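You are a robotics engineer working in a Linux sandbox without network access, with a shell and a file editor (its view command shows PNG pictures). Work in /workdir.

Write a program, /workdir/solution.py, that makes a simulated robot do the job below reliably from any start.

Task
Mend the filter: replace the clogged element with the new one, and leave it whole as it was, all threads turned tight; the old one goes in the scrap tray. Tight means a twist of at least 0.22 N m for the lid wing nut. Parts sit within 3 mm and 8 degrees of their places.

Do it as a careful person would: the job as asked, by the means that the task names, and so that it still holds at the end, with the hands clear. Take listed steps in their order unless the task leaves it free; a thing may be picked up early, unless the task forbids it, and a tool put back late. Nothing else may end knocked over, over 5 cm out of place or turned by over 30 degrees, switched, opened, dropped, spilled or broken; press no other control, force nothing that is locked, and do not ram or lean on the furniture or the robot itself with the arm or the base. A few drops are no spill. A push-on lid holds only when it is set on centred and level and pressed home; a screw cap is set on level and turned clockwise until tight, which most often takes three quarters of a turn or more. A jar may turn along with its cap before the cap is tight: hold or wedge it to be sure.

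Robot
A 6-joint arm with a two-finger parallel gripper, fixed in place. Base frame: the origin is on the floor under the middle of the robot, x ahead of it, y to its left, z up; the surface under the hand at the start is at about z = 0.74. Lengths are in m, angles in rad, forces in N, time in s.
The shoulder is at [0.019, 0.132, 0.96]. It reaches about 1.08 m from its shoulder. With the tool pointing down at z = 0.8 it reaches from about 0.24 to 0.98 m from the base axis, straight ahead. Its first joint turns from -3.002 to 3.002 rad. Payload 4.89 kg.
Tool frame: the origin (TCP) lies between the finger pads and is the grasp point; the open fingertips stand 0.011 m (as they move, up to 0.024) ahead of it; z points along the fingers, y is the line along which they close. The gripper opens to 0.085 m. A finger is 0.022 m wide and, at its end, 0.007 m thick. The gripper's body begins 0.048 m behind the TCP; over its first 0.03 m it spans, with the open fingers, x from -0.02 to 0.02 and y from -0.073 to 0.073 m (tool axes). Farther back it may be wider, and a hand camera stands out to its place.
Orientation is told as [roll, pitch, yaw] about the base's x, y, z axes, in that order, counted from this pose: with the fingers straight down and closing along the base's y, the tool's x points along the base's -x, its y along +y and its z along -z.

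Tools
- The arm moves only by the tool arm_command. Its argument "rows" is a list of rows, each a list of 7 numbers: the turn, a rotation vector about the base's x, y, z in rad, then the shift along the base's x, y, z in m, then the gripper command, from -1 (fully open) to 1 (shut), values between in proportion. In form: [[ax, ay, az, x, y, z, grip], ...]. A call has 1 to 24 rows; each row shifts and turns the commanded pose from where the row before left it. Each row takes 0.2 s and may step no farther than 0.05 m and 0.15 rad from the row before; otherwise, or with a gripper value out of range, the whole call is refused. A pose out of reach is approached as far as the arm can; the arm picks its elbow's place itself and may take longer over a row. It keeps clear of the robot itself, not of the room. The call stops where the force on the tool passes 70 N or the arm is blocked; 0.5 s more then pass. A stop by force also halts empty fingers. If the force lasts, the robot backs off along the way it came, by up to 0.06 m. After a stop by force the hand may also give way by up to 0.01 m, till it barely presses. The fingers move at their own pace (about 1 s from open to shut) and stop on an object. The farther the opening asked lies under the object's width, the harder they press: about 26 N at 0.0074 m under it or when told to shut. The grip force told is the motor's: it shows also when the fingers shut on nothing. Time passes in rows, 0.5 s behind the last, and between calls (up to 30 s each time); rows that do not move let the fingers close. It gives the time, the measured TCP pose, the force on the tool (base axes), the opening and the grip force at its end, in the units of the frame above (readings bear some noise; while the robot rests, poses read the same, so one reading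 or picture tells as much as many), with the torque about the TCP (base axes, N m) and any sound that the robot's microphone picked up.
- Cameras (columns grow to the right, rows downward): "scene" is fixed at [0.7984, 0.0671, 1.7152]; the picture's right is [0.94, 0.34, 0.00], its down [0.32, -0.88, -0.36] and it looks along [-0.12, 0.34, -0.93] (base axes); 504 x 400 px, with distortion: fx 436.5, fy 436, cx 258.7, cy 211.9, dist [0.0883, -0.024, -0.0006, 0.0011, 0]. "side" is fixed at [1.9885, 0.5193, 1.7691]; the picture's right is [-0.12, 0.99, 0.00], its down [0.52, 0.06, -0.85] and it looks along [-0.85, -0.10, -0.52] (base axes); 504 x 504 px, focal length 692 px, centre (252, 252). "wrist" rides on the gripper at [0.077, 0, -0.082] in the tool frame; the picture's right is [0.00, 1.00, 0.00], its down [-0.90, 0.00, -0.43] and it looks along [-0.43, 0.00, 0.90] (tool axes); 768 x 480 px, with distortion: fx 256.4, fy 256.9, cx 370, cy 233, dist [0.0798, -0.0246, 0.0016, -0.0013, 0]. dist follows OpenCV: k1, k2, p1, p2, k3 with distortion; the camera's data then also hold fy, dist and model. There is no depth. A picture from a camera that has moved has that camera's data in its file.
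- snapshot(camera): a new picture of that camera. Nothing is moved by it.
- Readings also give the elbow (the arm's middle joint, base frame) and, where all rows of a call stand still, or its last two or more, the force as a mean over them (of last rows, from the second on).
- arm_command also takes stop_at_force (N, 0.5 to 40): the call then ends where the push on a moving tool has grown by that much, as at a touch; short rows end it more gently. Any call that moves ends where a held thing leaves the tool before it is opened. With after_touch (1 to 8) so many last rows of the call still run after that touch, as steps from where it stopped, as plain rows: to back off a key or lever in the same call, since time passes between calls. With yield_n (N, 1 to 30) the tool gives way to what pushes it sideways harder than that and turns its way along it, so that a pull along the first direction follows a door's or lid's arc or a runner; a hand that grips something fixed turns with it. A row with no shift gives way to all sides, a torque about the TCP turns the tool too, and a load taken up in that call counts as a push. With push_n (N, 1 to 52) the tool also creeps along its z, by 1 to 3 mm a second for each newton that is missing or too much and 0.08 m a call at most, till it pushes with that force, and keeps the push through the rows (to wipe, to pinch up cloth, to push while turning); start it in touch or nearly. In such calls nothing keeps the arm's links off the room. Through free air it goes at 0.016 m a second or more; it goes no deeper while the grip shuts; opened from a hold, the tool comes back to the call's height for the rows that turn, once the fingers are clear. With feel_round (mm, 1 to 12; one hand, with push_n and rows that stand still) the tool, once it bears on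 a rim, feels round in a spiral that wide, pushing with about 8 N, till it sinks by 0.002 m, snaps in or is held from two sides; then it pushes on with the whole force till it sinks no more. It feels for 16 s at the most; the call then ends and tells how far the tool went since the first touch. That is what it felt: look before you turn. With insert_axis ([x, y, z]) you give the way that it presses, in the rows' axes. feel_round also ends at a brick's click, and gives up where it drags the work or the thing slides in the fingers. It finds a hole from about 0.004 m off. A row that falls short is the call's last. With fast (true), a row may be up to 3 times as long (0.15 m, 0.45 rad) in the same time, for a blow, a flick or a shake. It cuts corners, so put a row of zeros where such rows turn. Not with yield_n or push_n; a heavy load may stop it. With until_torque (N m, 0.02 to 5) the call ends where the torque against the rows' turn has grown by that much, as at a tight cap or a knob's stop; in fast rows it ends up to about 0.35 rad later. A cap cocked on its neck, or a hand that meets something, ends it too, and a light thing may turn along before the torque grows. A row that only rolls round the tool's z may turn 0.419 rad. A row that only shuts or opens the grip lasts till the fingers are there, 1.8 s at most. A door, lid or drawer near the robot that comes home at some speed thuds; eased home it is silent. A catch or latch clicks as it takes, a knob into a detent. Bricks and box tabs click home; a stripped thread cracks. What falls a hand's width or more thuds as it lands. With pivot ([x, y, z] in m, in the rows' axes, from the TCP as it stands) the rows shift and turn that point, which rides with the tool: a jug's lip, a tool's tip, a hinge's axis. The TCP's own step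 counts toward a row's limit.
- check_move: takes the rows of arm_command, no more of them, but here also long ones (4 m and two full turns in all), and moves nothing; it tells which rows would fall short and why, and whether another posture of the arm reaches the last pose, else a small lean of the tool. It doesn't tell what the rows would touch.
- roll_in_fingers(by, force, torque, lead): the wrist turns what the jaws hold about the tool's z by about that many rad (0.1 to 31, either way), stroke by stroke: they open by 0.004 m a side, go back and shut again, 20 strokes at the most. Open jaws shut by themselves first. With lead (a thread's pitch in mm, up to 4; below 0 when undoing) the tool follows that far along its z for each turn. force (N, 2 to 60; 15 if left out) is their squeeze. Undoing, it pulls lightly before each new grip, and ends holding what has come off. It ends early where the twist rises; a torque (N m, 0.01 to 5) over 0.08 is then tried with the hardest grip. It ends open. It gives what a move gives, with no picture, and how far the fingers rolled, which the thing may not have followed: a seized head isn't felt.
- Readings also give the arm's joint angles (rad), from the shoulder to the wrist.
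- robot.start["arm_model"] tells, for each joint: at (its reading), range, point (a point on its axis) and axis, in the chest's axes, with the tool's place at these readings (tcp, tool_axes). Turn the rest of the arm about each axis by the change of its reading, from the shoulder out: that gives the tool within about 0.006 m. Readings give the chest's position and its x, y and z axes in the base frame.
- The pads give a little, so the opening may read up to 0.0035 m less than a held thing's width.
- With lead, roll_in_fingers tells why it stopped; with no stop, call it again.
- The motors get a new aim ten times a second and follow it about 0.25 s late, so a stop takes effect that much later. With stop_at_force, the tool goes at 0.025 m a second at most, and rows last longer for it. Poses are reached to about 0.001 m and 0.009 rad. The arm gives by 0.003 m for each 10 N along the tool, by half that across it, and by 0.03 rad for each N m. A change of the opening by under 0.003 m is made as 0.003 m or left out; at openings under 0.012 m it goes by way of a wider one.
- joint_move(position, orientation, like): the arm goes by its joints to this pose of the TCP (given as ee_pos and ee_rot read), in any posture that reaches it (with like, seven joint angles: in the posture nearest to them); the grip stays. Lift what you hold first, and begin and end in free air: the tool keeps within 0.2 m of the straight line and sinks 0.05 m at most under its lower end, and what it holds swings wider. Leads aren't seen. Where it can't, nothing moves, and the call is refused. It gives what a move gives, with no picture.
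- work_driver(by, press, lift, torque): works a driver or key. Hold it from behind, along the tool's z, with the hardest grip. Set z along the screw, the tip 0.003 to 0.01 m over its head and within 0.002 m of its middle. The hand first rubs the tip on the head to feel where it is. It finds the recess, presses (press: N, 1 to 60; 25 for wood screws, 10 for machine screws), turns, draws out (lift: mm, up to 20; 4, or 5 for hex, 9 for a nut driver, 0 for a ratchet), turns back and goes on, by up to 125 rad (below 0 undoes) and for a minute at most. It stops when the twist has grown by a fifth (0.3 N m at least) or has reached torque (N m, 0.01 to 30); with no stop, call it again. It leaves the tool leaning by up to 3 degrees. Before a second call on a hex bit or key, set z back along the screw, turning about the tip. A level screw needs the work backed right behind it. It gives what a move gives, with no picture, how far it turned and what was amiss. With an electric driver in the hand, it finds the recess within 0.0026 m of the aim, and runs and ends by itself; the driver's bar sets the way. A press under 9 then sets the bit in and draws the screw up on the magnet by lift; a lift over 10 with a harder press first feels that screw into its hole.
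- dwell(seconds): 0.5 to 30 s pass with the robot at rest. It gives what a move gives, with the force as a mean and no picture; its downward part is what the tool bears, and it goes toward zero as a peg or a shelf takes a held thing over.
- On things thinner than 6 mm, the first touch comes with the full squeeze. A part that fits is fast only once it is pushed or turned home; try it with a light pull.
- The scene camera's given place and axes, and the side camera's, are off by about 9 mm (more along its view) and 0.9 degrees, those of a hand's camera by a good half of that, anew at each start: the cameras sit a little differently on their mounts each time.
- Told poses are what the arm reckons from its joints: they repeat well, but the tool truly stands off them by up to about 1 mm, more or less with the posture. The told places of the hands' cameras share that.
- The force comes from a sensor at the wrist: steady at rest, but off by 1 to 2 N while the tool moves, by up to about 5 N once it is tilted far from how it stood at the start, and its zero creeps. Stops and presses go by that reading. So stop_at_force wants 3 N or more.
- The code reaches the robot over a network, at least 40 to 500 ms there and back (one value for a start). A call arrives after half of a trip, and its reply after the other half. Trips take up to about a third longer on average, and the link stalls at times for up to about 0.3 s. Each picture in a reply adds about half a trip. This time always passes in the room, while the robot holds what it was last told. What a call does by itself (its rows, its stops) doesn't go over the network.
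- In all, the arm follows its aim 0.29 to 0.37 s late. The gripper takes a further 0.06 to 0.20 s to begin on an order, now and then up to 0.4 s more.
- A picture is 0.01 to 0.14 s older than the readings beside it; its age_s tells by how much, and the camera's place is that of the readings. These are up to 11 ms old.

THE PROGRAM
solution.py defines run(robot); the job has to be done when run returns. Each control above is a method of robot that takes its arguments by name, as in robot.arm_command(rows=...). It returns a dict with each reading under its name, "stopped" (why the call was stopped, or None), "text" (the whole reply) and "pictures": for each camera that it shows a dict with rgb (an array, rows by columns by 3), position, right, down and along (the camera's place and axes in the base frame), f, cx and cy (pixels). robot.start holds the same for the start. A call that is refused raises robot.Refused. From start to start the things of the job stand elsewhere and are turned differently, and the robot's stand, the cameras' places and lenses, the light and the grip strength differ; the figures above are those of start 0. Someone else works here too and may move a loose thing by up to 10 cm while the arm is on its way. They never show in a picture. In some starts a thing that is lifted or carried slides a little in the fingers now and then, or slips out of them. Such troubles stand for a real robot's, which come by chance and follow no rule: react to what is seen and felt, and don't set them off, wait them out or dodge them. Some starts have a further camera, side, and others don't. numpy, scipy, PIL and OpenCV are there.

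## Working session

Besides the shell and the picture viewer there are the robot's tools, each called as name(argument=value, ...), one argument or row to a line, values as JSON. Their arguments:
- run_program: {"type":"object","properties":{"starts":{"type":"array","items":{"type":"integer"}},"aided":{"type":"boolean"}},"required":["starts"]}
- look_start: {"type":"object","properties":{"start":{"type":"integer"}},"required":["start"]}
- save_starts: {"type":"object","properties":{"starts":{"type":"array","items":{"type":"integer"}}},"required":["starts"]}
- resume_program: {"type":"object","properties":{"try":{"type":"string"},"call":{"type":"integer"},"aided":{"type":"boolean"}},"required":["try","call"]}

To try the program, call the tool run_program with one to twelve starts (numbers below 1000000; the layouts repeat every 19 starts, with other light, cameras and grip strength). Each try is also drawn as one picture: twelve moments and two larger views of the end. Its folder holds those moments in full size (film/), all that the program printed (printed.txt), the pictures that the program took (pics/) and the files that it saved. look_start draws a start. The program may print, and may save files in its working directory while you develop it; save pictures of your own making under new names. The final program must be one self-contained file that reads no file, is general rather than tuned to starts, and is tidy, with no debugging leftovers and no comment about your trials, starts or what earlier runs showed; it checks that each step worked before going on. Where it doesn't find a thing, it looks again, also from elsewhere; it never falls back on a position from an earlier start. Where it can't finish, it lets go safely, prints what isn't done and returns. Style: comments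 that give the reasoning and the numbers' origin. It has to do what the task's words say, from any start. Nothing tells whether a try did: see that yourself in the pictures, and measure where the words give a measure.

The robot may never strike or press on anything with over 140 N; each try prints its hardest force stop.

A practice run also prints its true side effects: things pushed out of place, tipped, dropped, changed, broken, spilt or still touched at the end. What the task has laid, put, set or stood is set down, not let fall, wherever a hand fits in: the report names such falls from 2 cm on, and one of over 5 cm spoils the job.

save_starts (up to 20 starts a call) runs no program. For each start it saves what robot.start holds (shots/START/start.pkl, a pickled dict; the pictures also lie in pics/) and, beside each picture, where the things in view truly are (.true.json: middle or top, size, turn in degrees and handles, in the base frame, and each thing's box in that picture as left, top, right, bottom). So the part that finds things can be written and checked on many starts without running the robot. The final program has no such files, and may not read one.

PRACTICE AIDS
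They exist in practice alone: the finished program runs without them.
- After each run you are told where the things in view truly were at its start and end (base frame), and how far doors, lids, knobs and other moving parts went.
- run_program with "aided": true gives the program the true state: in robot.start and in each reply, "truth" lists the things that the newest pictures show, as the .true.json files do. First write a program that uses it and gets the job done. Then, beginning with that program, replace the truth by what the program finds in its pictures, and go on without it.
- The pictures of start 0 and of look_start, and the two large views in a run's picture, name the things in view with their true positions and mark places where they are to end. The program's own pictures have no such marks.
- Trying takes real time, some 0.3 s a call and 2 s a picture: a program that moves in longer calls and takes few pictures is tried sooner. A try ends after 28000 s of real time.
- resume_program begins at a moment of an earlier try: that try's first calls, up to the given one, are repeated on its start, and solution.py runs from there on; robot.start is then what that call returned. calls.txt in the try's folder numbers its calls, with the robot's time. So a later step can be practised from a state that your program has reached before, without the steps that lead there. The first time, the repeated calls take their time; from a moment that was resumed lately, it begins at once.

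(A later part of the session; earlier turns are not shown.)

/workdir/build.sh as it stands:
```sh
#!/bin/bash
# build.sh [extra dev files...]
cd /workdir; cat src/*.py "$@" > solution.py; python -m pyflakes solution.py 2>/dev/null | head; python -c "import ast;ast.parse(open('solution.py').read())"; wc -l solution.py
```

```bash
cd /workdir && cat src/g_arm.py src/h_scene.py
```

```text
# ----------------------------------------------------------------------------- the arm

DOWN = pose(turn=PI * Y)    # the tool's axes with the fingers straight down, at yaw 0
STILL = np.zeros(6)
BRISK, GUARDED, CREEP = 35 * MM, 20 * MM, 2 * MM    # steps of a row: in free air, near things, at a touch


class Setback(Exception):
    """An attempt has failed. After a fresh look it can be made again."""


class Unfinished(Exception):
    """The job can't go on."""


def tool_pose(at, yaw, lean=(0, 0, 0)):
    return pose(at, lean) @ pose(turn=yaw * Z) @ DOWN


def lean_and_yaw(T):
    lean = unit(np.cross(-Z, T[:3, 2])) * np.arccos(np.clip(-T[2, 2], -1, 1))
    return lean, heading((pose(turn=-lean) @ T @ DOWN)[:3, 0])


def line(A, B, pace, roll=0.0):
    """Tool poses from A to B, one for each row. Of the ways round it takes the one nearest to roll."""
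    (lean_a, yaw_a), (lean_b, yaw_b) = lean_and_yaw(A), lean_and_yaw(B)
    shift, lean, roll = B[:3, 3] - A[:3, 3], lean_b - lean_a, roll + wrap(yaw_b - yaw_a - roll)
    rows = int(max(length(shift) / pace, (abs(roll) + length(lean)) / 0.14)) + 1    # a row may turn 0.15 rad
    return [tool_pose(A[:3, 3] + t * shift, yaw_a + t * roll, lean_a + t * lean) for t in np.linspace(0, 1, rows + 1)]


class Linkage:
    """The arm's six joints, to tell beforehand what it can reach and where its links will be."""

    def __init__(self, start):
        model, chest = start['arm_model'], pose(start['chest position'])
        chest[:3, :3] = np.transpose(start['chest axes'])
        self.real = [i for i, (low, high) in enumerate(model['range']) if high > low]
        self.home, self.range = np.array(model['at'])[self.real], np.array(model['range'])[self.real]
        self.points = carry(chest, model['point'])[self.real]
        self.axes = unit(np.array(model['axis'])[self.real] @ chest[:3, :3].T)
        self.tool = chest @ pose(model['tcp'], Rotation.from_matrix(np.transpose(model['tool_axes'])).as_rotvec())
        # Rows of spheres stand for the links. The upper arm's housings are 0.12 m thick, the other
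        # links 0.09 m; 0.01 m more allows for the model's own error.
        shoulder, elbow, wrist, middle, last = self.points[1:]
        upper = elbow + self.axes[1] * ((shoulder - elbow) @ self.axes[1])
        centre = middle + self.axes[4] * ((last - middle) @ self.axes[4])
        links = [(1, shoulder, upper, 0.07), (2, elbow, wrist, 0.055), (3, wrist, middle, 0.055),
                 (4, middle, centre, 0.055), (5, centre, last, 0.055)]
        self.links = [(joint, np.linspace(a, b, 12), radius) for joint, a, b, radius in links]

    def motions(self, joints):
        """For each posture and each joint, how the link behind it has moved since the start."""
        T, motions = np.eye(4), []
        for point, axis, turn in zip(self.points, self.axes, (joints - self.home).T):
            step = np.tile(np.eye(4), (len(joints), 1, 1))
            step[:, :3, :3] = Rotation.from_rotvec(np.outer(turn, axis)).as_matrix()
            step[:, :3, 3] = point - step[:, :3, :3] @ point
            T = T @ step
            motions.append(T)
        return np.stack(motions, 1)

    def spheres(self, joints):
        motions = self.motions(joints)
        return np.vstack([np.c_[carry(m[joint], points), np.full(len(points), radius)]
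                          for m in motions for joint, points, radius in self.links])

    def solve(self, goals, joints=None, spare=0.12):
        """The joints for each tool pose, and whether it is reached with spare rad left at each joint.

        Without joints to begin from, the posture is that of the start, swung round to the goal.
        """
        goals, free = np.array(goals), joints is None
        if free:
            joints = np.tile(self.home, (len(goals), 1))
            swing = wrap(heading((goals[:, :3, 3] - self.points[0]).T) - heading(self.tool[:3, 3] - self.points[0]))
            joints[:, 0] += swing
            joints[:, 5] += swing + lean_and_yaw(self.tool)[1] - np.array([lean_and_yaw(T)[1] for T in goals])
        for _ in range(14):
            motions = self.motions(joints)
            tool = motions[:, -1] @ self.tool
            axes, points = (np.einsum('njab,jb->nja', motions[..., :3, :3], v) for v in (self.axes, self.points))
            J = np.concatenate([np.cross(axes, tool[:, None, :3, 3] - points - motions[..., :3, 3]), axes], -1)
            turn = Rotation.from_matrix(goals[:, :3, :3] @ tool[:, :3, :3].transpose(0, 2, 1)).as_rotvec()
            miss = np.c_[goals[:, :3, 3] - tool[:, :3, 3], turn]
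            step = np.linalg.solve(J @ J.transpose(0, 2, 1) + 1e-4 * np.eye(6), J @ miss[..., None])[..., 0]
            joints = joints + step / np.maximum(1, abs(step).max(1, keepdims=True) / 0.4)
        if free:
            joints[:, 5] = wrap(joints[:, 5])
        inside = ((joints > self.range[:, 0] + spare) & (joints < self.range[:, 1] - spare)).all(1)
        # With the elbow or the wrist nearly straight, the arm follows its aim badly.
        bent = (joints[:, 2] > 3 * spare) & (np.sin(joints[:, 4]) > 3 * spare)
        return joints, (length(miss) < 1 * MM) & inside & bent


class Arm:
    """The robot's controls. Each move is reckoned from the measured pose, so errors don't add up."""

    def __init__(self, robot):
        self.robot, self.reading, self.linkage = robot, robot.start, Linkage(robot.start)
        self.opening = self.width       # the opening asked for, 0 to squeeze
        self.held_width = 0
        self.mount = np.eye(4)

    @property
    def T(self):
        return pose(self.reading['ee_pos'], Rotation.from_euler('xyz', self.reading['ee_rot']).as_rotvec()) @ DOWN

    @property
    def joints(self):
        return np.array(self.reading['joint angles'])[self.linkage.real]

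    @property
    def width(self):
        return self.reading['width']

    @property
    def lift_force(self):
        return self.reading['contact_force'][2]

    @property
    def twist(self):
        """The torque with which a held thing resists a clockwise turn."""
        return self.reading['moment'][2]

    def view(self, picture, mount=None):
        return View(picture, mount, placed(self.T, fingers(self.width) + knuckles(self.width)))

    def look(self):
        return self.view(self.robot.snapshot(camera='wrist')['pictures']['wrist'], self.mount)

    def send(self, steps, **options):
        """Runs rows of a turn and a shift each. Tells whether the stop set by the options ended them."""
        grip = np.clip(1 - 2 * self.opening / 0.085, -1, 1)
        for first in range(0, len(steps), 24):
            rows = [np.append(step, grip).tolist() for step in steps[first:first + 24]]
            self.reading = self.robot.arm_command(rows=rows, **options)
            stopped = self.reading['stopped']
            if self.held_width and (self.width < 0.7 * self.held_width or 'left the tool' in (stopped or '')):
                self.held_width = 0
                raise Setback('a part slipped out of the fingers')
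            if stopped and not options:
                raise Setback('the arm was stopped: ' + stopped)
            if stopped:
                return True
        return False

    def follow(self, poses, **options):
        """The last row stands still, so that the reading and a picture find the arm at rest."""
        steps = [np.r_[turn_between(A, B), B[:3, 3] - A[:3, 3]] for A, B in zip(poses, poses[1:])]
        stopped = self.send(steps + [STILL], **options)
        if not stopped and length(self.T[:3, 3] - poses[-1][:3, 3]) > 10 * MM:
            raise Setback('the arm fell short of a pose')
        return stopped

    def go(self, T, pace=BRISK):
        self.follow(line(self.T, T, pace))

    def ease(self, T, force, creep=0.0):
        """Goes to T unless it touches something first, and tells whether it did.

        The last creep metres go at 10 mm/s: the arm stops 0.3 s late, and each mm of that adds 2.5 N.
        """
        way = self.T[:3, 3] - T[:3, 3]
        near = shifted(T, unit(way) * min(creep, length(way)))
        return self.follow(line(self.T, near, GUARDED) + line(near, T, CREEP)[1:], stop_at_force=force)

    def shift(self, by):
        """A small step from the present aim, which keeps whatever strain there is."""
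        self.send([np.r_[0, 0, 0, by], STILL, STILL])

    def roll(self, by, pace=0.4, **options):
        """Turns about the vertical, anticlockwise as seen from above, as far as the last joint can.

        Beyond that the other joints would try to make up the turn, and drag the work along.
        """
        by = np.clip(by, *(self.joints[5] - self.linkage.range[5, ::-1] + (0.1, -0.1)))
        rows = int(np.ceil(abs(by) / pace))
        return self.send([np.r_[Z * by / max(rows, 1), 0, 0, 0]] * rows, **options)

    def grip(self, opening):
        self.opening, self.held_width = opening, 0
        self.send([STILL])


# ----------------------------------------------------------------------------- what is where

class Part:
    """A thing of the job. If it is on another part or in the hand, it moves with that."""

    def __init__(self, kind):
        self.kind, self.on, self.local = kind, None, np.eye(4)

    def put(self, T, on=None):
        self.on, self.local = on, T if on is None else inverse(on.T) @ T

    @property
    def T(self):
        return self.local if self.on is None else self.on.T @ self.local

    @property
    def middle(self):
        return self.kind.middle(self.T)

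    @property
    def floor(self):
        """The height of what it rests on."""
        return self.T[2, 3] if upright(self.T) else lowest(placed(self.T, self.kind.shape))


def spheres_of(solids, step, radius):
    points = skin(solids, step)
    return np.c_[points, np.full(len(points), radius)]


def moved_spheres(poses, spheres):
    return np.vstack([np.c_[carry(T, spheres[:, :3]), spheres[:, 3]] for T in poses])


def hand_spheres(width):
    """The hand's surface: the fingers finely, the rest coarsely and with 4 mm to spare."""
    return np.vstack([spheres_of(fingers(width), 6 * MM, 0), spheres_of(knuckles(width) + WRIST, 16 * MM, 4 * MM)])


def gaps(solids, spheres, limit=0.04):
    """Each solid's distance from the nearest of the spheres (x, y, z, radius), up to the limit."""
    found = []
    for s in solids:
        reach = abs(s.frame[:3, :3]) @ s.half + limit
        near = spheres[spheres[:, 2] - spheres[:, 3] < s.frame[2, 3] + reach[2]]
        near = near[(abs(near[:, :3] - s.frame[:3, 3]) < reach + near[:, 3:]).all(1)]
        found.append((distance([s], near[:, :3]) - near[:, 3]).min(initial=limit))
    return np.array(found + [limit])


def crowding(solids, spheres):
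    """0 if the spheres have 15 mm of room all round, more as they have less, endless if they touch."""
    room = gaps(solids, spheres)
    return np.inf if room.min() < 0.5 * MM else (np.maximum(1 - room / (15 * MM), 0) ** 2).sum()


class Scene:
    """What is known of the bench and the things on it. A part that is held or lost isn't listed."""

    def __init__(self):
        self.z, self.parts, self.leaflet = BENCH_HEIGHT, [], []

    def add(self, part, T, on=None):
        self.drop(part)
        self.parts.append(part)
        part.put(T, on)

    def drop(self, part):
        self.parts = [other for other in self.parts if other is not part]

    def solids(self, without=None):
        kept = [part for part in self.parts if part is not without]
        return self.leaflet + [s for part in kept if part.on is None or part.on in kept
                               for s in placed(part.T, part.kind.shape)]

    def whole(self, part):
        """The part's kind, with what sits on it. That has play of its own, so its edges don't count."""
        paints = {s.paint for s in part.kind.shape}
        riders = [s._replace(sharp=False, paint=s.paint if s.paint in paints else 'any')
                  for other in self.parts if other.on is part for s in placed(other.local, other.kind.shape)]
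        return part.kind._replace(shape=part.kind.shape + riders)

    def colour(self, part, T, view):
        shape = self.whole(part).shape
        return match(view, clue_maps(view, shape, self.solids(part))[0], placed(T, shape), 2 * MM)[0]

    def measure(self, part, views, spins=None):
        """The part's pose as the pictures show it, a few mm from where it is thought to be, and how surely.

        A part that is there has a third or more of its edges borne out, bare bench a quarter at most.
        Its colour has to agree too, except in a seat, where too little of it may show.
        """
        shape, others = self.whole(part).shape, self.solids(part)
        slack = (part.kind.play,) * 2 + RESTING[2:] if part.on else RESTING
        fits = [fit_edges(shape, turned(part.T, spin * Z, part.middle), views, others, slack)
                for spin in (part.kind.spins() if spins is None else spins)]
        T, support = fit_edges(shape, max(fits, key=lambda fit: fit[1])[0], views, others, slack)
        there = support > 0.3 and (bool(part.on) or any(support + self.colour(part, T, view) > 0.65 for view in views))
        return part.kind.levelled(T, part.T), support * there

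    def track(self, part, views, spins=None):
        """Whether the pictures show the part where it is thought to be; if so, its pose is set right."""
        T, sureness = self.measure(part, views, spins)
        if sureness:
            part.put(T, part.on)
        return sureness > 0

    def candidates(self, part, views, places):
        """Likely poses of a part, the best first. places are (centre, radius, height) to look in."""
        kind, others = self.whole(part), self.solids(part)
        found = [(colour + support, T) for place in places
                 for T, colour, support in search(kind, views, others, *place)
                 if colour + support > 0.8 and distance(others, skin(placed(T, kind.shape), 0.01)).min() > -3 * MM]
        poses = []
        for _, T in sorted(found, key=lambda f: -f[0]):
            if all(length(carry(T, Z * kind.height) - carry(U, Z * kind.height)) > 6 * MM for U in poses):
                poses.append(T)
        # Of the two ways round that look alike, the one it had before keeps its riders where they are.
        return [T @ pose(turn=kind.period * Z) if upright(T) and T[:3, 0] @ part.T[:3, 0] < 0 else T for T in poses]
```

```bash
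cd /workdir && cat src/i_handler.py
```

```text
# ----------------------------------------------------------------------------- handling parts

FLATTEST = np.radians(65)     # the hand's greatest lean near the bench: beyond it the wrist touches


class Grip(NamedTuple):
    tool: np.ndarray    # the tool's pose in the part's frame
    width: float
    opening: float      # of the fingers on the way in and out
    exact: bool         # whether it keeps the part as it is, or may jostle it
    working: bool       # whether the part can be fitted with it
    raising: bool       # whether it can be stood up with it


PLAYS = (20 * MM, 0), (9 * MM, 0.6)     # how much wider than the part the fingers open, and the cost of that


def lift_for(part, T, width, opening):
    """How far a leaning hand at T has to be raised for its fingers to clear what the part rests on."""
    return max(0, part.floor + 0.8 * MM - lowest(placed(T, fingers(width) + fingers(opening))))


def exact_grips(part):
    """The ways to take a part by its holds as it stands or lies, each with its cost."""
    kind = part.kind
    for hold, spin in itertools.product(kind.holds, np.arange(0, 2 * PI, kind.period or PI / 12)):
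        width = hold.width * MM
        for pitch, (play, cost) in itertools.product(np.radians(hold.pitches), PLAYS):
            G = (pose(turn=spin * Z) @ pose(np.array(hold.at) * MM, hold.turn) @ pose(turn=pitch * Y) @ DOWN
                 @ pose((hold.depth * MM - tip_reach(width)) * Z))
            T, opening = part.T @ G, min(width + play, 0.085)
            if -T[2, 2] > np.cos(0.7) and (lift := lift_for(part, T, width, opening)) < 5 * MM:
                working, raising = hold is kind.holds[0] and pitch == 0, abs(pitch) - kind.rock < FLATTEST
                cost += 0 if working else 1.5 + 1.5 * pitch ** 2 + 2 * abs(T[2, 1])
                yield cost, Grip(inverse(part.T) @ shifted(T, lift * Z), width, opening, True, working, raising)


def rough_grips(part):
    """Grips across a part's middle from all sides, good for no more than moving it into the open."""
    outline = skin(placed(part.T, part.kind.shape), 8 * MM)
    leans = [0 * X] + [lean * (np.cos(a) * X + np.sin(a) * Y) for lean in (0.25, 0.5, 0.75)
                       for a in np.arange(0, 2 * PI, PI / 8)]
    for lean, yaw, (play, cost) in itertools.product(leans, np.arange(0, 2 * PI, PI / 8), PLAYS):
        T = tool_pose(part.middle, yaw, lean)
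        across = (outline - part.middle) @ T[:3, 1]
        width, opening = np.ptp(across), np.ptp(across) + play
        if opening < 0.085:
            T = T @ pose((across.max() - width / 2) * Y + (8 * MM - tip_reach(width)) * Z)
            T = shifted(T, lift_for(part, T, width, opening) * Z)
            # Both fingertips have to come below the part's middle.
            if max(lowest([finger]) for finger in placed(T, fingers(width)[::2])) < part.middle[2] - 2 * MM:
                cost += 2 * length(lean) + 3 * abs(T[2, 1])
                yield cost, Grip(inverse(part.T) @ T, width, opening, False, False, False)


def backed(T, by):
    """The tool's pose drawn back along its own axis."""
    return T @ pose(-by * Z)


def apart(A, B):
    """How far two poses differ; a turn counts as the way it moves a point 30 mm out."""
    return length(A[:3, 3] - B[:3, 3]) + 30 * MM * length(turn_between(A, B))


class Handler:
    """Finds parts, takes them and puts them down, keeping the hand and the arm clear of the rest."""
    ROOM = 12 * MM      # kept on the way from place to place
    HOVER = 55 * MM     # from this far off, a held part goes in under guard

    def __init__(self, robot):
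        self.arm, self.scene = Arm(robot), Scene()
        self.bench = None
        self.held = self.grip = self.vouched = None

    # ------------------------------------------------------------------------- planning

    def load_spheres(self):
        return spheres_of(placed(self.held.local, self.held.kind.shape), 8 * MM, 0) if self.held else np.zeros((0, 4))

    def route(self, goal):
        """The lowest clear way to a tool pose, as three legs: up, across and down. None if there is none."""
        arm, solids = self.arm, self.scene.solids()
        (target,), (reached,) = arm.linkage.solve([goal])
        roll = (target - arm.joints) @ (1, 0, 0, 0, 0, -1)
        spheres = np.vstack([hand_spheres(max(arm.width, arm.opening)), self.load_spheres()])

        def room(poses, first, last):
            joints, fine = arm.linkage.solve(poses, np.linspace(first, last, len(poses)), spare=0.03)
            swept = np.vstack([moved_spheres(poses, spheres), arm.linkage.spheres(joints)])
            return min(gaps(solids, swept).min(), (swept[:, 2] - swept[:, 3]).min() - self.scene.z) if fine.all() else -1

        if not reached or room([goal], target, target) < 1 * MM:
            return None
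        # Where the way begins or ends close to something, it must at least come no closer.
        needs = [min(self.ROOM, room([T], q, q) - 1 * MM) for T, q in ((arm.T, arm.joints), (goal, target))]
        A, B = arm.T, goal
        for z in np.arange(max(A[2, 3], B[2, 3]), self.scene.z + 0.55, 0.02):
            # Far out the arm can't rise much; the way across then slopes.
            higher = [shifted(T, Z * (z - T[2, 3])) for T in (A, B)]
            _, fine = arm.linkage.solve(higher, np.array([arm.joints, target]), spare=0.1)
            A, B = np.where(fine[:, None, None], higher, (A, B))
            if (room(line(A, B, 15 * MM, roll), arm.joints, target) >= self.ROOM
                    and room(line(arm.T, A, 15 * MM), arm.joints, arm.joints) >= needs[0]
                    and room(line(B, goal, 15 * MM), target, target) >= needs[1]):
                return line(arm.T, A, BRISK), line(A, B, BRISK, roll), line(B, goal, BRISK)

    def travel(self, goals):
        """Goes to the first of the goals to which there is a way."""
        legs = next(filter(None, map(self.route, goals)), None)
        if not legs:
            raise Setback('there is no clear way for the arm')
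        for leg in legs:
            # One call for each leg, since the arm cuts the corners within a call.
            if apart(leg[0], leg[-1]) > 1 * MM or len(leg) > 2:
                self.arm.follow(leg)

    def choose(self, options, spheres, solids, wrist=None):
        """Of (cost, result, tool poses) options, the total cost and result of the best that the arm can do.

        spheres gives the hand's spheres for a result. wrist is the wanted angle of the last joint.
        """
        linkage, best = self.arm.linkage, (np.inf, None)
        if not options:
            return best
        poses = np.array([option[2] for option in options])
        joints, reached = (x.reshape(poses.shape[:2] + x.shape[1:]) for x in linkage.solve(poses.reshape(-1, 4, 4)))
        turn = abs(joints[:, 0, 5] - (self.arm.joints[5] / 2 if wrist is None else wrist))
        stretch = np.maximum(0.9 - joints[:, 0, 2], 0)
        costs = np.array([option[0] for option in options]) + turn * (0.02 if wrist is None else 0.3) + 2 * stretch
        for i in np.argsort(costs):
            if reached[i].all() and costs[i] < best[0]:
                swept = np.vstack([moved_spheres(poses[i], spheres(options[i][1])), linkage.spheres(joints[i])])
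                cost = costs[i] + crowding(solids, swept)
                if cost < best[0] and (swept[:, 2] - swept[:, 3]).min() > self.scene.z - 1 * MM:
                    best = cost, options[i][1]
        return best

    def choose_grip(self, part, grips, wrist=None):
        options = [(cost, grip, [backed(part.T @ grip.tool, by) for by in (0, 20 * MM, 50 * MM)])
                   for cost, grip in grips]
        return self.choose(options, lambda grip: hand_spheres(grip.opening), self.scene.solids(), wrist)[1]

    def choose_spin(self, T, spins, solids, load, wrist=None):
        """The best way round for the held part to stand at T, with room to let go, as a cost and a pose."""
        spheres, options = np.vstack([hand_spheres(self.grip.opening), load]), []
        for spin in spins:
            spun = turned(T, spin * Z, self.held.kind.middle(T))
            tool = self.over(spun, 0)
            options.append((0, spun, [tool, shifted(tool, self.HOVER * Z), backed(tool, 0.06)]))
        return self.choose(options, lambda _: spheres, solids, wrist)

    def choose_spot(self, barred):
        """Where on the bench to put the held part: close by, well inland, and with room round it.

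        It is stood up if the grip allows that, or else laid where the next grip will allow it.
        """
        part, bench = self.held, self.bench
        solids, load, probe = self.scene.solids() + barred, self.load_spheres(), Part(part.kind)
        rests = [np.eye(4)] * int(self.grip.raising) + [shifted(part.T, -np.r_[part.middle[:2], part.floor])]
        spots = bench.grid[::8, ::8].reshape(-1, 3)
        size = (part.kind.radius + part.kind.foot) / 2
        room = np.minimum(bench.at(bench.room, spots) + 0.01, distance(solids, spots + 0.02 * Z)) - size
        inland = bench.at(bench.inland, spots) - part.kind.radius
        costs = (2 * length((spots - part.middle)[:, :2])
                 + 25 * np.maximum(0.04 - room, 0) + 20 * np.maximum(0.06 - inland, 0))
        order = [i for i in np.argsort(costs) if min(room[i], inland[i]) > 5 * MM]
        for rest in rests:
            choices, barren = [], []
            for i in order:
                if len(choices) > 20 or any(cost < costs[i] for cost, _ in choices):
                    break
                if any(length(spots[i] - other) < 0.035 for other in barren):
                    continue
                cost, T = self.choose_spin(shifted(rest, spots[i]), np.arange(0, 2 * PI, PI / 8), solids, load)
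                if T is not None and not self.grip.working:
                    probe.put(T)
                    better = [(c, grip) for c, grip in exact_grips(probe)
                              if (grip.working if upright(T) else grip.raising)]
                    T = T if self.choose_grip(probe, better) else None
                if T is None:
                    barren.append(spots[i])
                else:
                    choices.append((cost + costs[i], T))
            if choices:
                return min(choices, key=lambda choice: choice[0])[1]
        raise Unfinished(f'there is no room for the {part.kind.name} on the bench')

    # ------------------------------------------------------------------------- looking

    def look(self):
        """A picture. If it shows that the held part has slid in the fingers, that is noted."""
        view, part = self.arm.look(), self.held
        if part:
            # The pads leave it free to slide along the tool's x and z and to turn about y and z.
            T, slack = part.T, (3 * MM, 0.5 * MM, 3 * MM, 0.01, 0.08, 0.1)
            for reach in (10, 6):
                T, support = fit_edges(part.kind.shape, T, [view], [], slack, self.arm.T[:3, :3], reach)
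            # One picture only tells motion across the line of sight; there, fits scatter by up to 2 mm.
            before, after = (carry(U, skin(part.kind.shape, 0.02)) for U in (part.T, T))
            if length(np.cross(after - before, unit(before - view.eye))).mean() > 2.5 * MM and support > 0.4:
                part.put(T, self.arm)
                self.grip = self.grip._replace(tool=inverse(part.local), working=False)
            view.hand += placed(part.T, part.kind.shape)
        return view

    def vantages(self, point, height, turn, pitch=0.0):
        """Tool poses over a point, and then ever farther from that. turn counts from the arm's heading."""
        hanging = self.held.local[2, 3] if self.held else 0
        for up, back in sorted(itertools.product((0, 0.04, 0.08, 0.14, 0.22), (0, 0.05, 0.1, 0.18, 0.3, 0.45)), key=sum):
            at = np.r_[point[:2] - back * unit(point[:2]), self.scene.z + height + up + hanging]
            yaw = self.arm.linkage.solve([tool_pose(at, heading(at))])[0][0, 0] + turn
            yield pose(at, yaw * Z) @ pose(turn=pitch * Y) @ DOWN

    def look_from(self, point, height, turn, pitch=0.0):
        self.travel(self.vantages(point, height, turn, pitch))
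        return self.look()

    def confirm(self, part, views):
        """Whether a part is where it was thought to be. If not, its pose is new and the hand may have moved."""
        before = part.T
        if part.on and not self.confirm(part.on, views):
            return False
        if self.scene.track(part, views):
            return apart(before, part.T) < 5 * MM
        if part is not self.vouched:
            self.find(part)
            return False
        return True

    def places(self, part, centre):
        """Where near centre a part may have come to rest, as (centre, radius, height)."""
        return [(centre, 0.17, self.scene.z)]

    def seats(self, part):
        """Seats into which a part may have fallen, as (pose, what that is on)."""
        return []

    def sightings(self, part, centre):
        """Looks round a place from three sides. Gives (pose, what it is on) for the part, the surest first."""
        scene, found = self.scene, []
        views = [self.look_from(centre, 0.21, turn) for turn in (-2, 0, 2)]
        loose = [(T, None) for T in scene.candidates(part, views, self.places(part, centre))[:3]]
        for T, on in self.seats(part) + loose:
            scene.add(part, T, on)
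            found.append((*scene.measure(part, views, ALL_SPINS if on and not part.kind.keyed else None), on))
            scene.drop(part)
        return [(T, on) for T, sureness, on in sorted(found, key=lambda f: -f[1]) if sureness]

    def find(self, part):
        """Looks for a part round the place where it was last known, and then in wider rings.

        If it turns out not to have moved, it is vouched for: one poor view of it doesn't count again.
        """
        scene, before, last = self.scene, part.T, part.middle
        rings = [last + r * np.array([np.cos(a), np.sin(a), 0])
                 for r, n in ((0.17, 6), (0.36, 10)) for a in np.arange(n) * 2 * PI / n]
        scene.drop(part)
        for centre in [last] + [c for c in rings if self.bench.at(self.bench.inland, c) > 0]:
            if not any(map(self.route, self.vantages(centre, 0.21, -2))):
                continue
            for T, on in self.sightings(part, centre)[:3]:
                scene.add(part, T, on)
                height = part.middle[2] - scene.z + part.kind.height / 2 + 0.07
                if scene.track(part, [self.look_from(part.middle, height, turn) for turn in (1, -1)]):
                    self.vouched = part if length((before - part.T)[:3, 3]) < 4 * MM else None
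                    return
                scene.drop(part)
        raise Unfinished(f'the {part.kind.name} is nowhere to be seen')

    # ------------------------------------------------------------------------- taking and putting

    def clear_of(self, part):
        """How far back from its grip the hand has its fingertips 10 mm clear of the part."""
        outline = carry(inverse(self.grip.tool), skin(part.kind.shape, 0.02))
        return tip_reach(self.grip.opening) - outline[:, 2].min() + 10 * MM

    def reach(self, part, wrist=None):
        """Brings the open fingers round a part.

        Someone may move it at any moment, so it is looked at from above, from close by and once more
        when the fingers are round it, and the approach begins afresh if it has moved. For a part that
        is to be turned, wrist is the wanted angle of the last joint.
        """
        arm = self.arm
        for _ in range(8):
            grip = self.choose_grip(part, [(c, g) for c, g in exact_grips(part) if g.working or wrist is None], wrist)
            if grip is None and not part.on:
                grip = self.choose_grip(part, rough_grips(part))
            if grip is None:
                raise Unfinished(f'the hand cannot get at the {part.kind.name} where it is')
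            self.grip, arm.opening = grip, grip.opening
            clear = self.clear_of(part)
            self.travel(backed(part.T @ grip.tool, clear + more) for more in (0.05, 0.03, 0.08, 0.01))
            views, hover = [self.look()], arm.T
            if not self.confirm(part, views):
                continue
            if not arm.ease(backed(part.T @ grip.tool, clear), 5):
                views.append(self.look())
                if not (self.confirm(part, views[1:]) and self.confirm(part, views)):
                    continue
                if not arm.ease(part.T @ grip.tool, 4, creep=8 * MM):
                    if part.on or part is self.vouched or self.scene.colour(part, part.T, self.look()) > 0.2:
                        return
            arm.go(hover, GUARDED)
            self.find(part.on or part)
        raise Setback(f'the fingers did not get round the {part.kind.name}')

    def squeeze(self, part):
        self.arm.grip(0)
        self.vouched = None
        # The pads give, so the opening reads up to 3.5 mm less than the part's width.
        least = self.grip.width - 4 * MM if self.grip.exact else 2 * MM
        if not least < self.arm.width < self.grip.width + 2.5 * MM:
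            raise Setback(f'the fingers did not close on the {part.kind.name}')

    def take(self, part):
        """Notes that the gripped part now goes with the hand. The pads have centred it between them."""
        self.scene.drop(part)
        part.put(part.T, self.arm)
        part.local[1, 3] -= (part.local @ self.grip.tool)[1, 3]
        self.held, self.arm.held_width = part, self.arm.width

    def pick(self, part):
        self.reach(part)
        self.squeeze(part)
        clear = shifted(self.arm.T, (part.kind.draw + 0.02) * Z) if part.on else backed(self.arm.T, 0.04)
        self.take(part)
        self.arm.go(clear, GUARDED)

    def fetch(self, part):
        """Takes a part with its working grip. If it lies or is hard to get at, it is first stood elsewhere."""
        for _ in range(6):
            self.pick(part)
            if self.grip.working:
                return
            self.park()
        raise Setback(f'the {part.kind.name} could not be taken squarely')

    def let_go(self, T, on=None):
        """Leaves the held part to rest at the height and tilt of the pose T, draws back, and sees that it stays."""
        part, arm = self.held, self.arm
        self.scene.add(part, part.kind.levelled(arm.T @ inverse(self.over(T, 0)) @ T, T), on)
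        self.held = self.vouched = None
        arm.grip(self.grip.opening)
        arm.go(backed(arm.T, self.clear_of(part) + 0.04), GUARDED)
        self.confirm(part, [self.look()])

    def over(self, T, height):
        """The tool's pose that has the held part this high over the pose T.

        Where the hand would lean too far for that, the part is tipped onto the edge of its foot, from
        where it rocks upright. And the fingers, if they reach lower than the part, stay above the bench.
        """
        kind, tool = self.held.kind, T @ inverse(self.held.local)
        if -tool[2, 2] < np.cos(FLATTEST):
            ahead = unit(tool[:3, 2] * (1, 1, 0))
            tool = turned(tool, kind.rock * np.cross(Z, ahead), T[:3, 3] + kind.foot * ahead)
        sunk = self.scene.z - lowest(placed(tool, fingers(self.grip.width) + fingers(self.grip.opening)))
        return shifted(tool, Z * (height + max(sunk, 0)))

    def set_down(self, T):
        """Stands the held part at T. It is let go only if it is felt to bear on something at that height."""
        self.travel([self.over(T, self.HOVER)])
        self.look()
        touched = self.arm.ease(self.over(T, -6 * MM), 4, creep=16 * MM)
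        if touched and self.arm.T[2, 3] < self.over(T, 8 * MM)[2, 3]:
            self.let_go(T)
        else:
            self.arm.go(self.over(T, self.HOVER), GUARDED)
        return self.held is None

    def reserved(self):
        """Solids that stand for room that will be needed later."""
        return []

    def park(self):
        barred = self.reserved()
        for _ in range(4):
            spot = self.choose_spot(barred)
            if self.set_down(spot):
                return
            barred += placed(spot, [cylinder(30, (0, 25))])
        raise Unfinished(f'the {self.held.kind.name} found no footing on the bench')

    def insert(self, guide, seat, wrist=None):
        """Lowers the held part into a seat, given in the guide's frame, until it is felt to be home."""
        arm, part = self.arm, self.held
        spins = np.arange(0, 2 * PI, PI if part.kind.keyed else PI / 12)
        _, T = self.choose_spin(guide.T @ seat, spins, self.scene.solids(), np.zeros((0, 4)), wrist)
        if T is None:
            raise Unfinished(f'the hand has no room to fit the {part.kind.name}')
        seat, draw = inverse(guide.T) @ T, part.kind.draw
        for _ in range(4):
            self.travel(self.over(guide.T @ seat, draw + more) for more in (0.035, 0.05))
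            views = [self.look()]
            if self.confirm(guide, views):
                arm.ease(self.over(guide.T @ seat, draw + 0.012), 4)
                views.append(self.look())
                if self.confirm(guide, views[1:]) and self.confirm(guide, views):
                    break
        else:
            raise Setback(f'the {guide.kind.name} does not keep still')
        if not self.grip.working:
            raise Setback(f'the {part.kind.name} slid in the fingers')
        T = guide.T @ seat
        arm.go(self.over(T, draw + 3 * MM), 2 * CREEP)
        arm.ease(self.over(T, -4 * MM), 4, creep=1)
        near = min(draw / 2, 3.5 * MM)      # a slide too small to be seen may account for 3.5 mm
        if part.T[2, 3] > T[2, 3] + near:
            # It bears on a rim: feel round for the opening, then go on down from there.
            arm.send([STILL] * 3, push_n=6, feel_round=3)
            if part.T[2, 3] > T[2, 3] + near:
                arm.ease(shifted(arm.T, Z * (T[2, 3] - 4 * MM - part.T[2, 3])), 4, creep=1)
        if abs(part.T[2, 3] - T[2, 3]) > near:
            raise Setback(f'the {part.kind.name} did not go home')
        return T
```

```bash
cd /workdir && cat src/j_job.py; cat dev/sum.sh
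```

```text
# ----------------------------------------------------------------------------- the job

class Job(Handler):
    """The steps of the leaflet: nuts, lid, spring and element off, the new element in, and back again."""
    # Views as (height over the bench, turn, pitch). The high ones clear anything on the bench. The
    # turns and pitches differ widely, because only that tells the camera's place on the hand.
    HIGH_VIEWS = (0.36, 0, 0), (0.34, -1.2, 0.4), (0.36, -2.4, 0), (0.34, -1.2, -0.3), (0.34, 0.4, 0.4), \
        (0.36, 1.5, 0), (0.34, 2.4, 0.3)
    LOW_VIEWS = (0.21, 2.4, 0), (0.21, 1.1, 0.3), (0.21, -0.5, 0)
    THREAD = 4.5 * MM       # from where a nut's thread takes down to the lid
    HALF_TURN = 0.5 * MM    # the thread's pitch is 1 mm
    PASSING = 50 * MM       # the opening at which the pads pass round the wings
    WING_PLAY = 0.38        # how far the pads turn on a nut's hub before they bear on its wings
    # Twists in N m. 0.22 is asked for; at about 0.6 the filter, which stands loose, swings round the stud.
    FIRM, TIGHT, SWINGING = 0.3, 0.45, 0.5

    def __init__(self, robot):
        super().__init__(robot)
        self.housing, self.lid, self.spring, self.old, self.new, self.tray = (
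            Part(KINDS[name]) for name in ('housing', 'lid', 'spring', 'old', 'new', 'tray'))
        self.nuts = [Part(KINDS['nut']) for _ in STUDS]

    # ------------------------------------------------------------------------- the first look round

    def survey(self):
        arm, scene = self.arm, self.scene
        views = [arm.view(picture) for name, picture in arm.robot.start['pictures'].items() if name != 'side']
        found = search(KINDS['closed'], views, [], arm.T[:3, 3], 0.6, scene.z)
        centres = [T[:3, 3] for T, _, _ in found[:2]] + [arm.T[:3, 3]]
        centres += [0.65 * np.array([np.cos(a), np.sin(a), 0]) for a in (0, 0.7, -0.7)]
        for centre in centres:
            views = [self.look_from(centre, *view) for view in self.HIGH_VIEWS]
            cloud = self.calibrate(views)
            found = search(KINDS['closed'], views, [], centre, 0.5, scene.z)
            if found and found[0][1] + found[0][2] > 0.95:
                break
        else:
            raise Unfinished('the filter is nowhere to be seen')
        T = found[0][0]
        if length((T[:3, 3] - centre)[:2]) > 0.1:
            views += [self.look_from(T[:3, 3], *view) for view in self.HIGH_VIEWS]
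            cloud = self.calibrate(views)
        scene.leaflet = find_leaflet(cloud, T[:3, 3], scene.z)
        scene.add(self.housing, T)
        for part, seat in ((self.old, ELEMENT_SEAT), (self.spring, ELEMENT_SEAT @ SPRING_SEAT), (self.lid, LID_SEAT),
                           *zip(self.nuts, STUDS)):
            scene.add(part, T @ seat, self.housing)
        views += [self.look_from(T[:3, 3], *view) for view in self.LOW_VIEWS]
        self.calibrate(views)
        T, _ = fit_edges(KINDS['closed'].shape, T, views, [], (5 * MM, 5 * MM, 5 * MM, 0.001, 0.001, 0.1))
        # The fit's height scatters by 0.5 mm, so a smaller difference from the told one means nothing.
        scene.z += (T[2, 3] - scene.z) * (abs(T[2, 3] - scene.z) > 1.5 * MM)
        self.housing.put(pose((*T[:2, 3], scene.z), heading(T[:3, 0]) * Z))
        self.bench = Bench(views, T[:3, 3], scene.z)
        for nut in self.nuts:
            if not scene.track(nut, views[-3:], ALL_SPINS):
                raise Unfinished('a wing nut is not on its stud')
        for part in (self.tray, self.new):
            guesses = scene.candidates(part, views, [(T[:3, 3], 0.45, scene.z)])
            scene.add(part, guesses[0] if guesses else self.housing.T)
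            if not guesses:
                self.find(part)

    def calibrate(self, views):
        self.arm.mount, cloud = calibrate(views)
        for view in views:
            view.mount = self.arm.mount
        return cloud

    def places(self, part, centre):
        """Besides the bench: the tray's floor, the housing's plate, and the top of the lid or element."""
        housing, tray, z = self.housing.T[:3, 3], self.tray.T[:3, 3], self.scene.z
        more = [(tray, 0.09, z + 4 * MM), (housing, 0.08, z + 8 * MM)] if part.kind.radius < 0.03 else []
        if part.kind.height < 0.03:
            more += [(housing, 0.04, z + (138 if self.lid.on is self.housing else 120) * MM)]
        return super().places(part, centre) + [place for place in more if length((place[0] - centre)[:2]) < 0.2]

    def seats(self, part):
        taken = [other.local[:3, 3] for other in self.scene.parts if other.on is self.housing]
        if part in self.nuts:
            seats = [shifted(stud, up * self.THREAD * Z) for stud in STUDS for up in (0, 0.5, 1)]
        else:
            seats = {self.lid: [LID_SEAT], self.spring: [ELEMENT_SEAT @ SPRING_SEAT],
                     self.old: [ELEMENT_SEAT], self.new: [ELEMENT_SEAT]}.get(part, [])
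        return [(self.housing.T @ seat, self.housing) for seat in seats
                if all(length(seat[:3, 3] - other) > 8 * MM for other in taken)]

    def reserved(self):
        return placed(self.tray.T @ TRAY_FLOOR, self.old.kind.shape) if self.old.on else []

    # ------------------------------------------------------------------------- the wing nuts

    def turn_back(self, by, before, z):
        """Lets go of a nut and turns the open hand back for the next stroke, which is at the height z.

        A hand that was beside the stud's axis has been pulled across it by the half turn since the
        pose before. The axis lies halfway, and the next stroke is made there.
        """
        arm = self.arm
        pulled = (arm.T - before)[:3, 3] * (1, 1, 0)
        arm.grip(self.PASSING)
        arm.roll(by)
        shift = pulled / 2 + Z * (z - arm.T[2, 3])
        if length(shift) > 0.4 * MM:
            arm.shift(shift)

    def lift_off(self, nut, unloaded):
        """Takes the gripped nut off its stud if the thread has let go of it, and tells whether it has."""
        arm, standing, gripping = self.arm, nut.T, self.arm.T
        arm.shift(3 * MM * Z)
        # Drawn up by 3 mm, a nut that is still on its thread pulls back with about 5 N.
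        if arm.lift_force < unloaded - 2.5:
            arm.shift(-3 * MM * Z)
            return False
        # Its wings trail the hand by anything up to WING_PLAY.
        nut.put(turned(arm.T @ inverse(self.grip.tool), -self.WING_PLAY / 2 * Z))
        self.take(nut)
        if not arm.ease(backed(arm.T, 0.012), 6, creep=1):
            arm.go(backed(arm.T, 0.02), GUARDED)
            return True
        # It binds, and would wedge fast if it were pushed back down.
        arm.ease(gripping, 3, creep=1)
        self.scene.add(nut, standing, self.housing)
        self.held = None
        raise Setback('a wing nut binds on its stud')

    def unscrew(self, nut):
        """Undoes a nut by half turns, after each of which its wings stand as they did, and takes it off."""
        arm = self.arm
        self.reach(nut, wrist=1.6)      # undoing turns the last joint down, so begin high in its range
        for stroke in range(20):
            unloaded, risen = arm.lift_force, (nut.local - STUDS[0])[2, 3]
            self.squeeze(nut)
            if risen > 0.7 * self.THREAD and self.lift_off(nut, unloaded):
                return
            before, turn = arm.T, PI + 0.8 * self.WING_PLAY * (stroke == 0)
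            if arm.roll(turn, 0.3, until_torque=self.SWINGING):
                raise Setback('a wing nut is jammed')
            nut.local[2, 3] += min(self.HALF_TURN, self.THREAD - risen)
            self.turn_back(-turn, before, (nut.T @ self.grip.tool)[2, 3])
        raise Unfinished('a wing nut does not come off')

    def screw_on(self, nut, stud):
        """Sets a nut on its stud and runs it down by half turns until it meets the lid."""
        arm = self.arm
        self.fetch(nut)
        T = self.insert(self.housing, shifted(stud, self.THREAD * Z), wrist=-2.5)
        # From here on the stud holds the nut, and the hand turns about the stud's axis.
        axis = nut.T[:2, 3]
        self.scene.add(nut, T, self.housing)
        self.held = None
        arm.grip(self.grip.opening)
        arm.go(tool_pose((*axis, (T @ self.grip.tool)[2, 3]), lean_and_yaw(arm.T)[1]))
        for stroke in range(14):
            self.squeeze(nut)
            if stroke < 2:
                arm.shift(-1 * MM * Z)      # some 2 N, so that the thread takes
            before = arm.T
            if arm.roll(-PI, 0.2, until_torque=0.15) or arm.twist > 0.15:
                break
            nut.local[2, 3] = max(nut.local[2, 3] - self.HALF_TURN, stud[2, 3])
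            self.turn_back(PI, before, (nut.T @ self.grip.tool)[2, 3])
        else:
            raise Setback('a wing nut did not take its thread')
        if stroke < 5:
            raise Setback('a wing nut stuck on its way down')
        self.tighten(nut, self.housing.T @ stud)

    def tighten(self, nut, seat):
        """Turns the gripped nut on in small steps until it is tight, and lets go of it."""
        arm, twists = self.arm, [0]
        # Each step adds 0.06 N m. If six bring a firm twist no further, the filter is turning along.
        while twists[-1] < self.TIGHT and sum(twist > self.FIRM for twist in twists) < 6:
            if len(twists) > 40:
                raise Setback('a wing nut does not get tight')
            if arm.joints[5] > arm.linkage.range[5, 1] - 0.2:
                self.turn_back(PI, arm.T, arm.T[2, 3])
                self.squeeze(nut)
            arm.roll(-0.08)
            twists.append(arm.twist)
        T = turned(arm.T @ inverse(self.grip.tool), self.WING_PLAY * Z)
        self.scene.add(nut, turned(seat, Z * turn_between(seat, T)[2]), self.housing)
        arm.grip(self.grip.opening)
        arm.go(backed(arm.T, 0.07), GUARDED)
        self.confirm(nut, [self.look()])

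    # ------------------------------------------------------------------------- the steps

    def take_off(self, part):
        if part in self.nuts and part.on:
            self.unscrew(part)
        else:
            self.pick(part)
        self.park()

    def scrap(self):
        self.fetch(self.old)
        for _ in range(4):
            _, T = self.choose_spin(self.tray.T @ TRAY_FLOOR, np.arange(0, 2 * PI, PI / 12), self.scene.solids(),
                                    np.zeros((0, 4)))
            if T is None:
                raise Unfinished('the hand has no room over the scrap tray')
            self.travel([self.over(T, self.HOVER)])
            if self.confirm(self.tray, [self.look()]) and self.set_down(T):
                break
        if self.held or abs(carry(inverse(self.tray.T), self.old.middle)[:2]).max() > 0.05:
            raise Setback('the clogged element is not in the scrap tray')

    def fit(self, part, guide, seat):
        self.fetch(part)
        self.let_go(self.insert(guide, seat), self.housing)
        if part.on is not self.housing:
            raise Setback(f'the {part.kind.name} did not stay in its seat')

    def fit_lid(self):
        """The lid hides the spring, and one that slipped may have knocked it off: so look first."""
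        if self.lid.on:
            self.take_off(self.lid)
        if self.spring.on:
            self.confirm(self.spring, [self.look_from(self.housing.middle, 0.2, 0)])
        if not self.spring.on:
            self.fit(self.spring, self.new, SPRING_SEAT)
        self.fit(self.lid, self.housing, LID_SEAT)

    def fit_nut(self, nut, stud):
        if nut.on:
            self.take_off(nut)
        self.screw_on(nut, stud)

    def steps(self):
        first, second = self.nuts
        return [('finding the parts', self.survey),
                ('taking off the first wing nut', lambda: self.take_off(first)),
                ('taking off the second wing nut', lambda: self.take_off(second)),
                ('taking off the lid', lambda: self.take_off(self.lid)),
                ('taking off the spring', lambda: self.take_off(self.spring)),
                ('putting the clogged element in the scrap tray', self.scrap),
                ('fitting the new element', lambda: self.fit(self.new, self.housing, ELEMENT_SEAT)),
                ('fitting the spring', lambda: self.fit(self.spring, self.new, SPRING_SEAT)),
                ('fitting the lid', self.fit_lid),
                ('tightening the first wing nut', lambda: self.fit_nut(first, STUDS[0])),
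                ('tightening the second wing nut', lambda: self.fit_nut(second, STUDS[1]))]

    def withdraw(self):
        """Draws the hand back until it, and what it holds, is clear of everything."""
        arm = self.arm
        if self.held and not arm.held_width:
            self.held.put(self.held.T)
            self.held = None
        if self.grip and not self.held:
            arm.grip(self.grip.opening)
        spheres = np.vstack([hand_spheres(arm.width), self.load_spheres()])
        goal = arm.T
        for by in np.arange(0.01, 0.17, 0.01):
            if not arm.linkage.solve([backed(arm.T, by)], arm.joints[None], spare=0.03)[1][0]:
                break
            goal = backed(arm.T, by)
            if by > 0.025 and gaps(self.scene.solids(), moved_spheres([goal], spheres)).min() > self.ROOM:
                break
        arm.go(goal, GUARDED)

    def recover(self):
        """After a setback: a part still held is stood on the bench, one that was lost is found again."""
        self.withdraw()
        if self.held:
            self.park()
        for part in (self.housing, self.tray, self.lid, self.old, self.new, self.spring, *self.nuts):
            if self.bench and part not in self.scene.parts:
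                self.find(part)

    def attempt(self, step):
        setback = None
        for _ in range(6):
            try:
                if setback:
                    self.recover()
                return step()
            except Setback as reason:
                setback = reason
        raise Unfinished(setback)

    def leave(self):
        """Ends with nothing in the hand, and the hand well above the work."""
        try:
            self.withdraw()
            if self.held:
                self.park()
            self.arm.opening = 0.085
            self.look_from(self.arm.T[:3, 3], 0.3, 0)
        except (Setback, Unfinished) as reason:
            print(f'The hand could not be cleared: {reason}.')


def run(robot):
    job = Job(robot)
    steps = job.steps()
    try:
        while steps:
            job.attempt(steps[0][1])
            steps.pop(0)
        print('The filter is mended.')
    except (Unfinished, robot.Refused) as reason:
        print(f'Stopped, because {reason}. Not done: {"; ".join(name for name, _ in steps)}.')
    job.leave()
#!/bin/bash
# sum.sh RUNPREFIX : short report of each try
for d in /workdir/runs/$1*; do echo "== $(basename $d) steps $(grep -c 'STEP DONE' $d/log.txt) t $(tail -1 $d/log.txt | awk '{print $2}')"; grep -h '!!\|TRACK FAILED\|NOT WORKING\|BREAKAWAY\|INJECTED\|feel_round\|Traceback\|Error\|> find\|sound\|crack' $d/log.txt | sed 's/  */ /g; s/-> \[.*Mz/Mz/; s/the commanded pose.*//; s/the tool went since the first touch//; s/{.push_n.: 6, //; s/\. 3 d \[0. 0. 0.\] r 0.00//' | cut -c1-${2:-150}; done
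```

```bash
cd /workdir && ./build.sh dev/tail.py dev/check.py && ls runs | tail -5
```

```text
1861 solution.py
022_start1033
023_start1012
023_start1013
023_start1014
023_start1015
```

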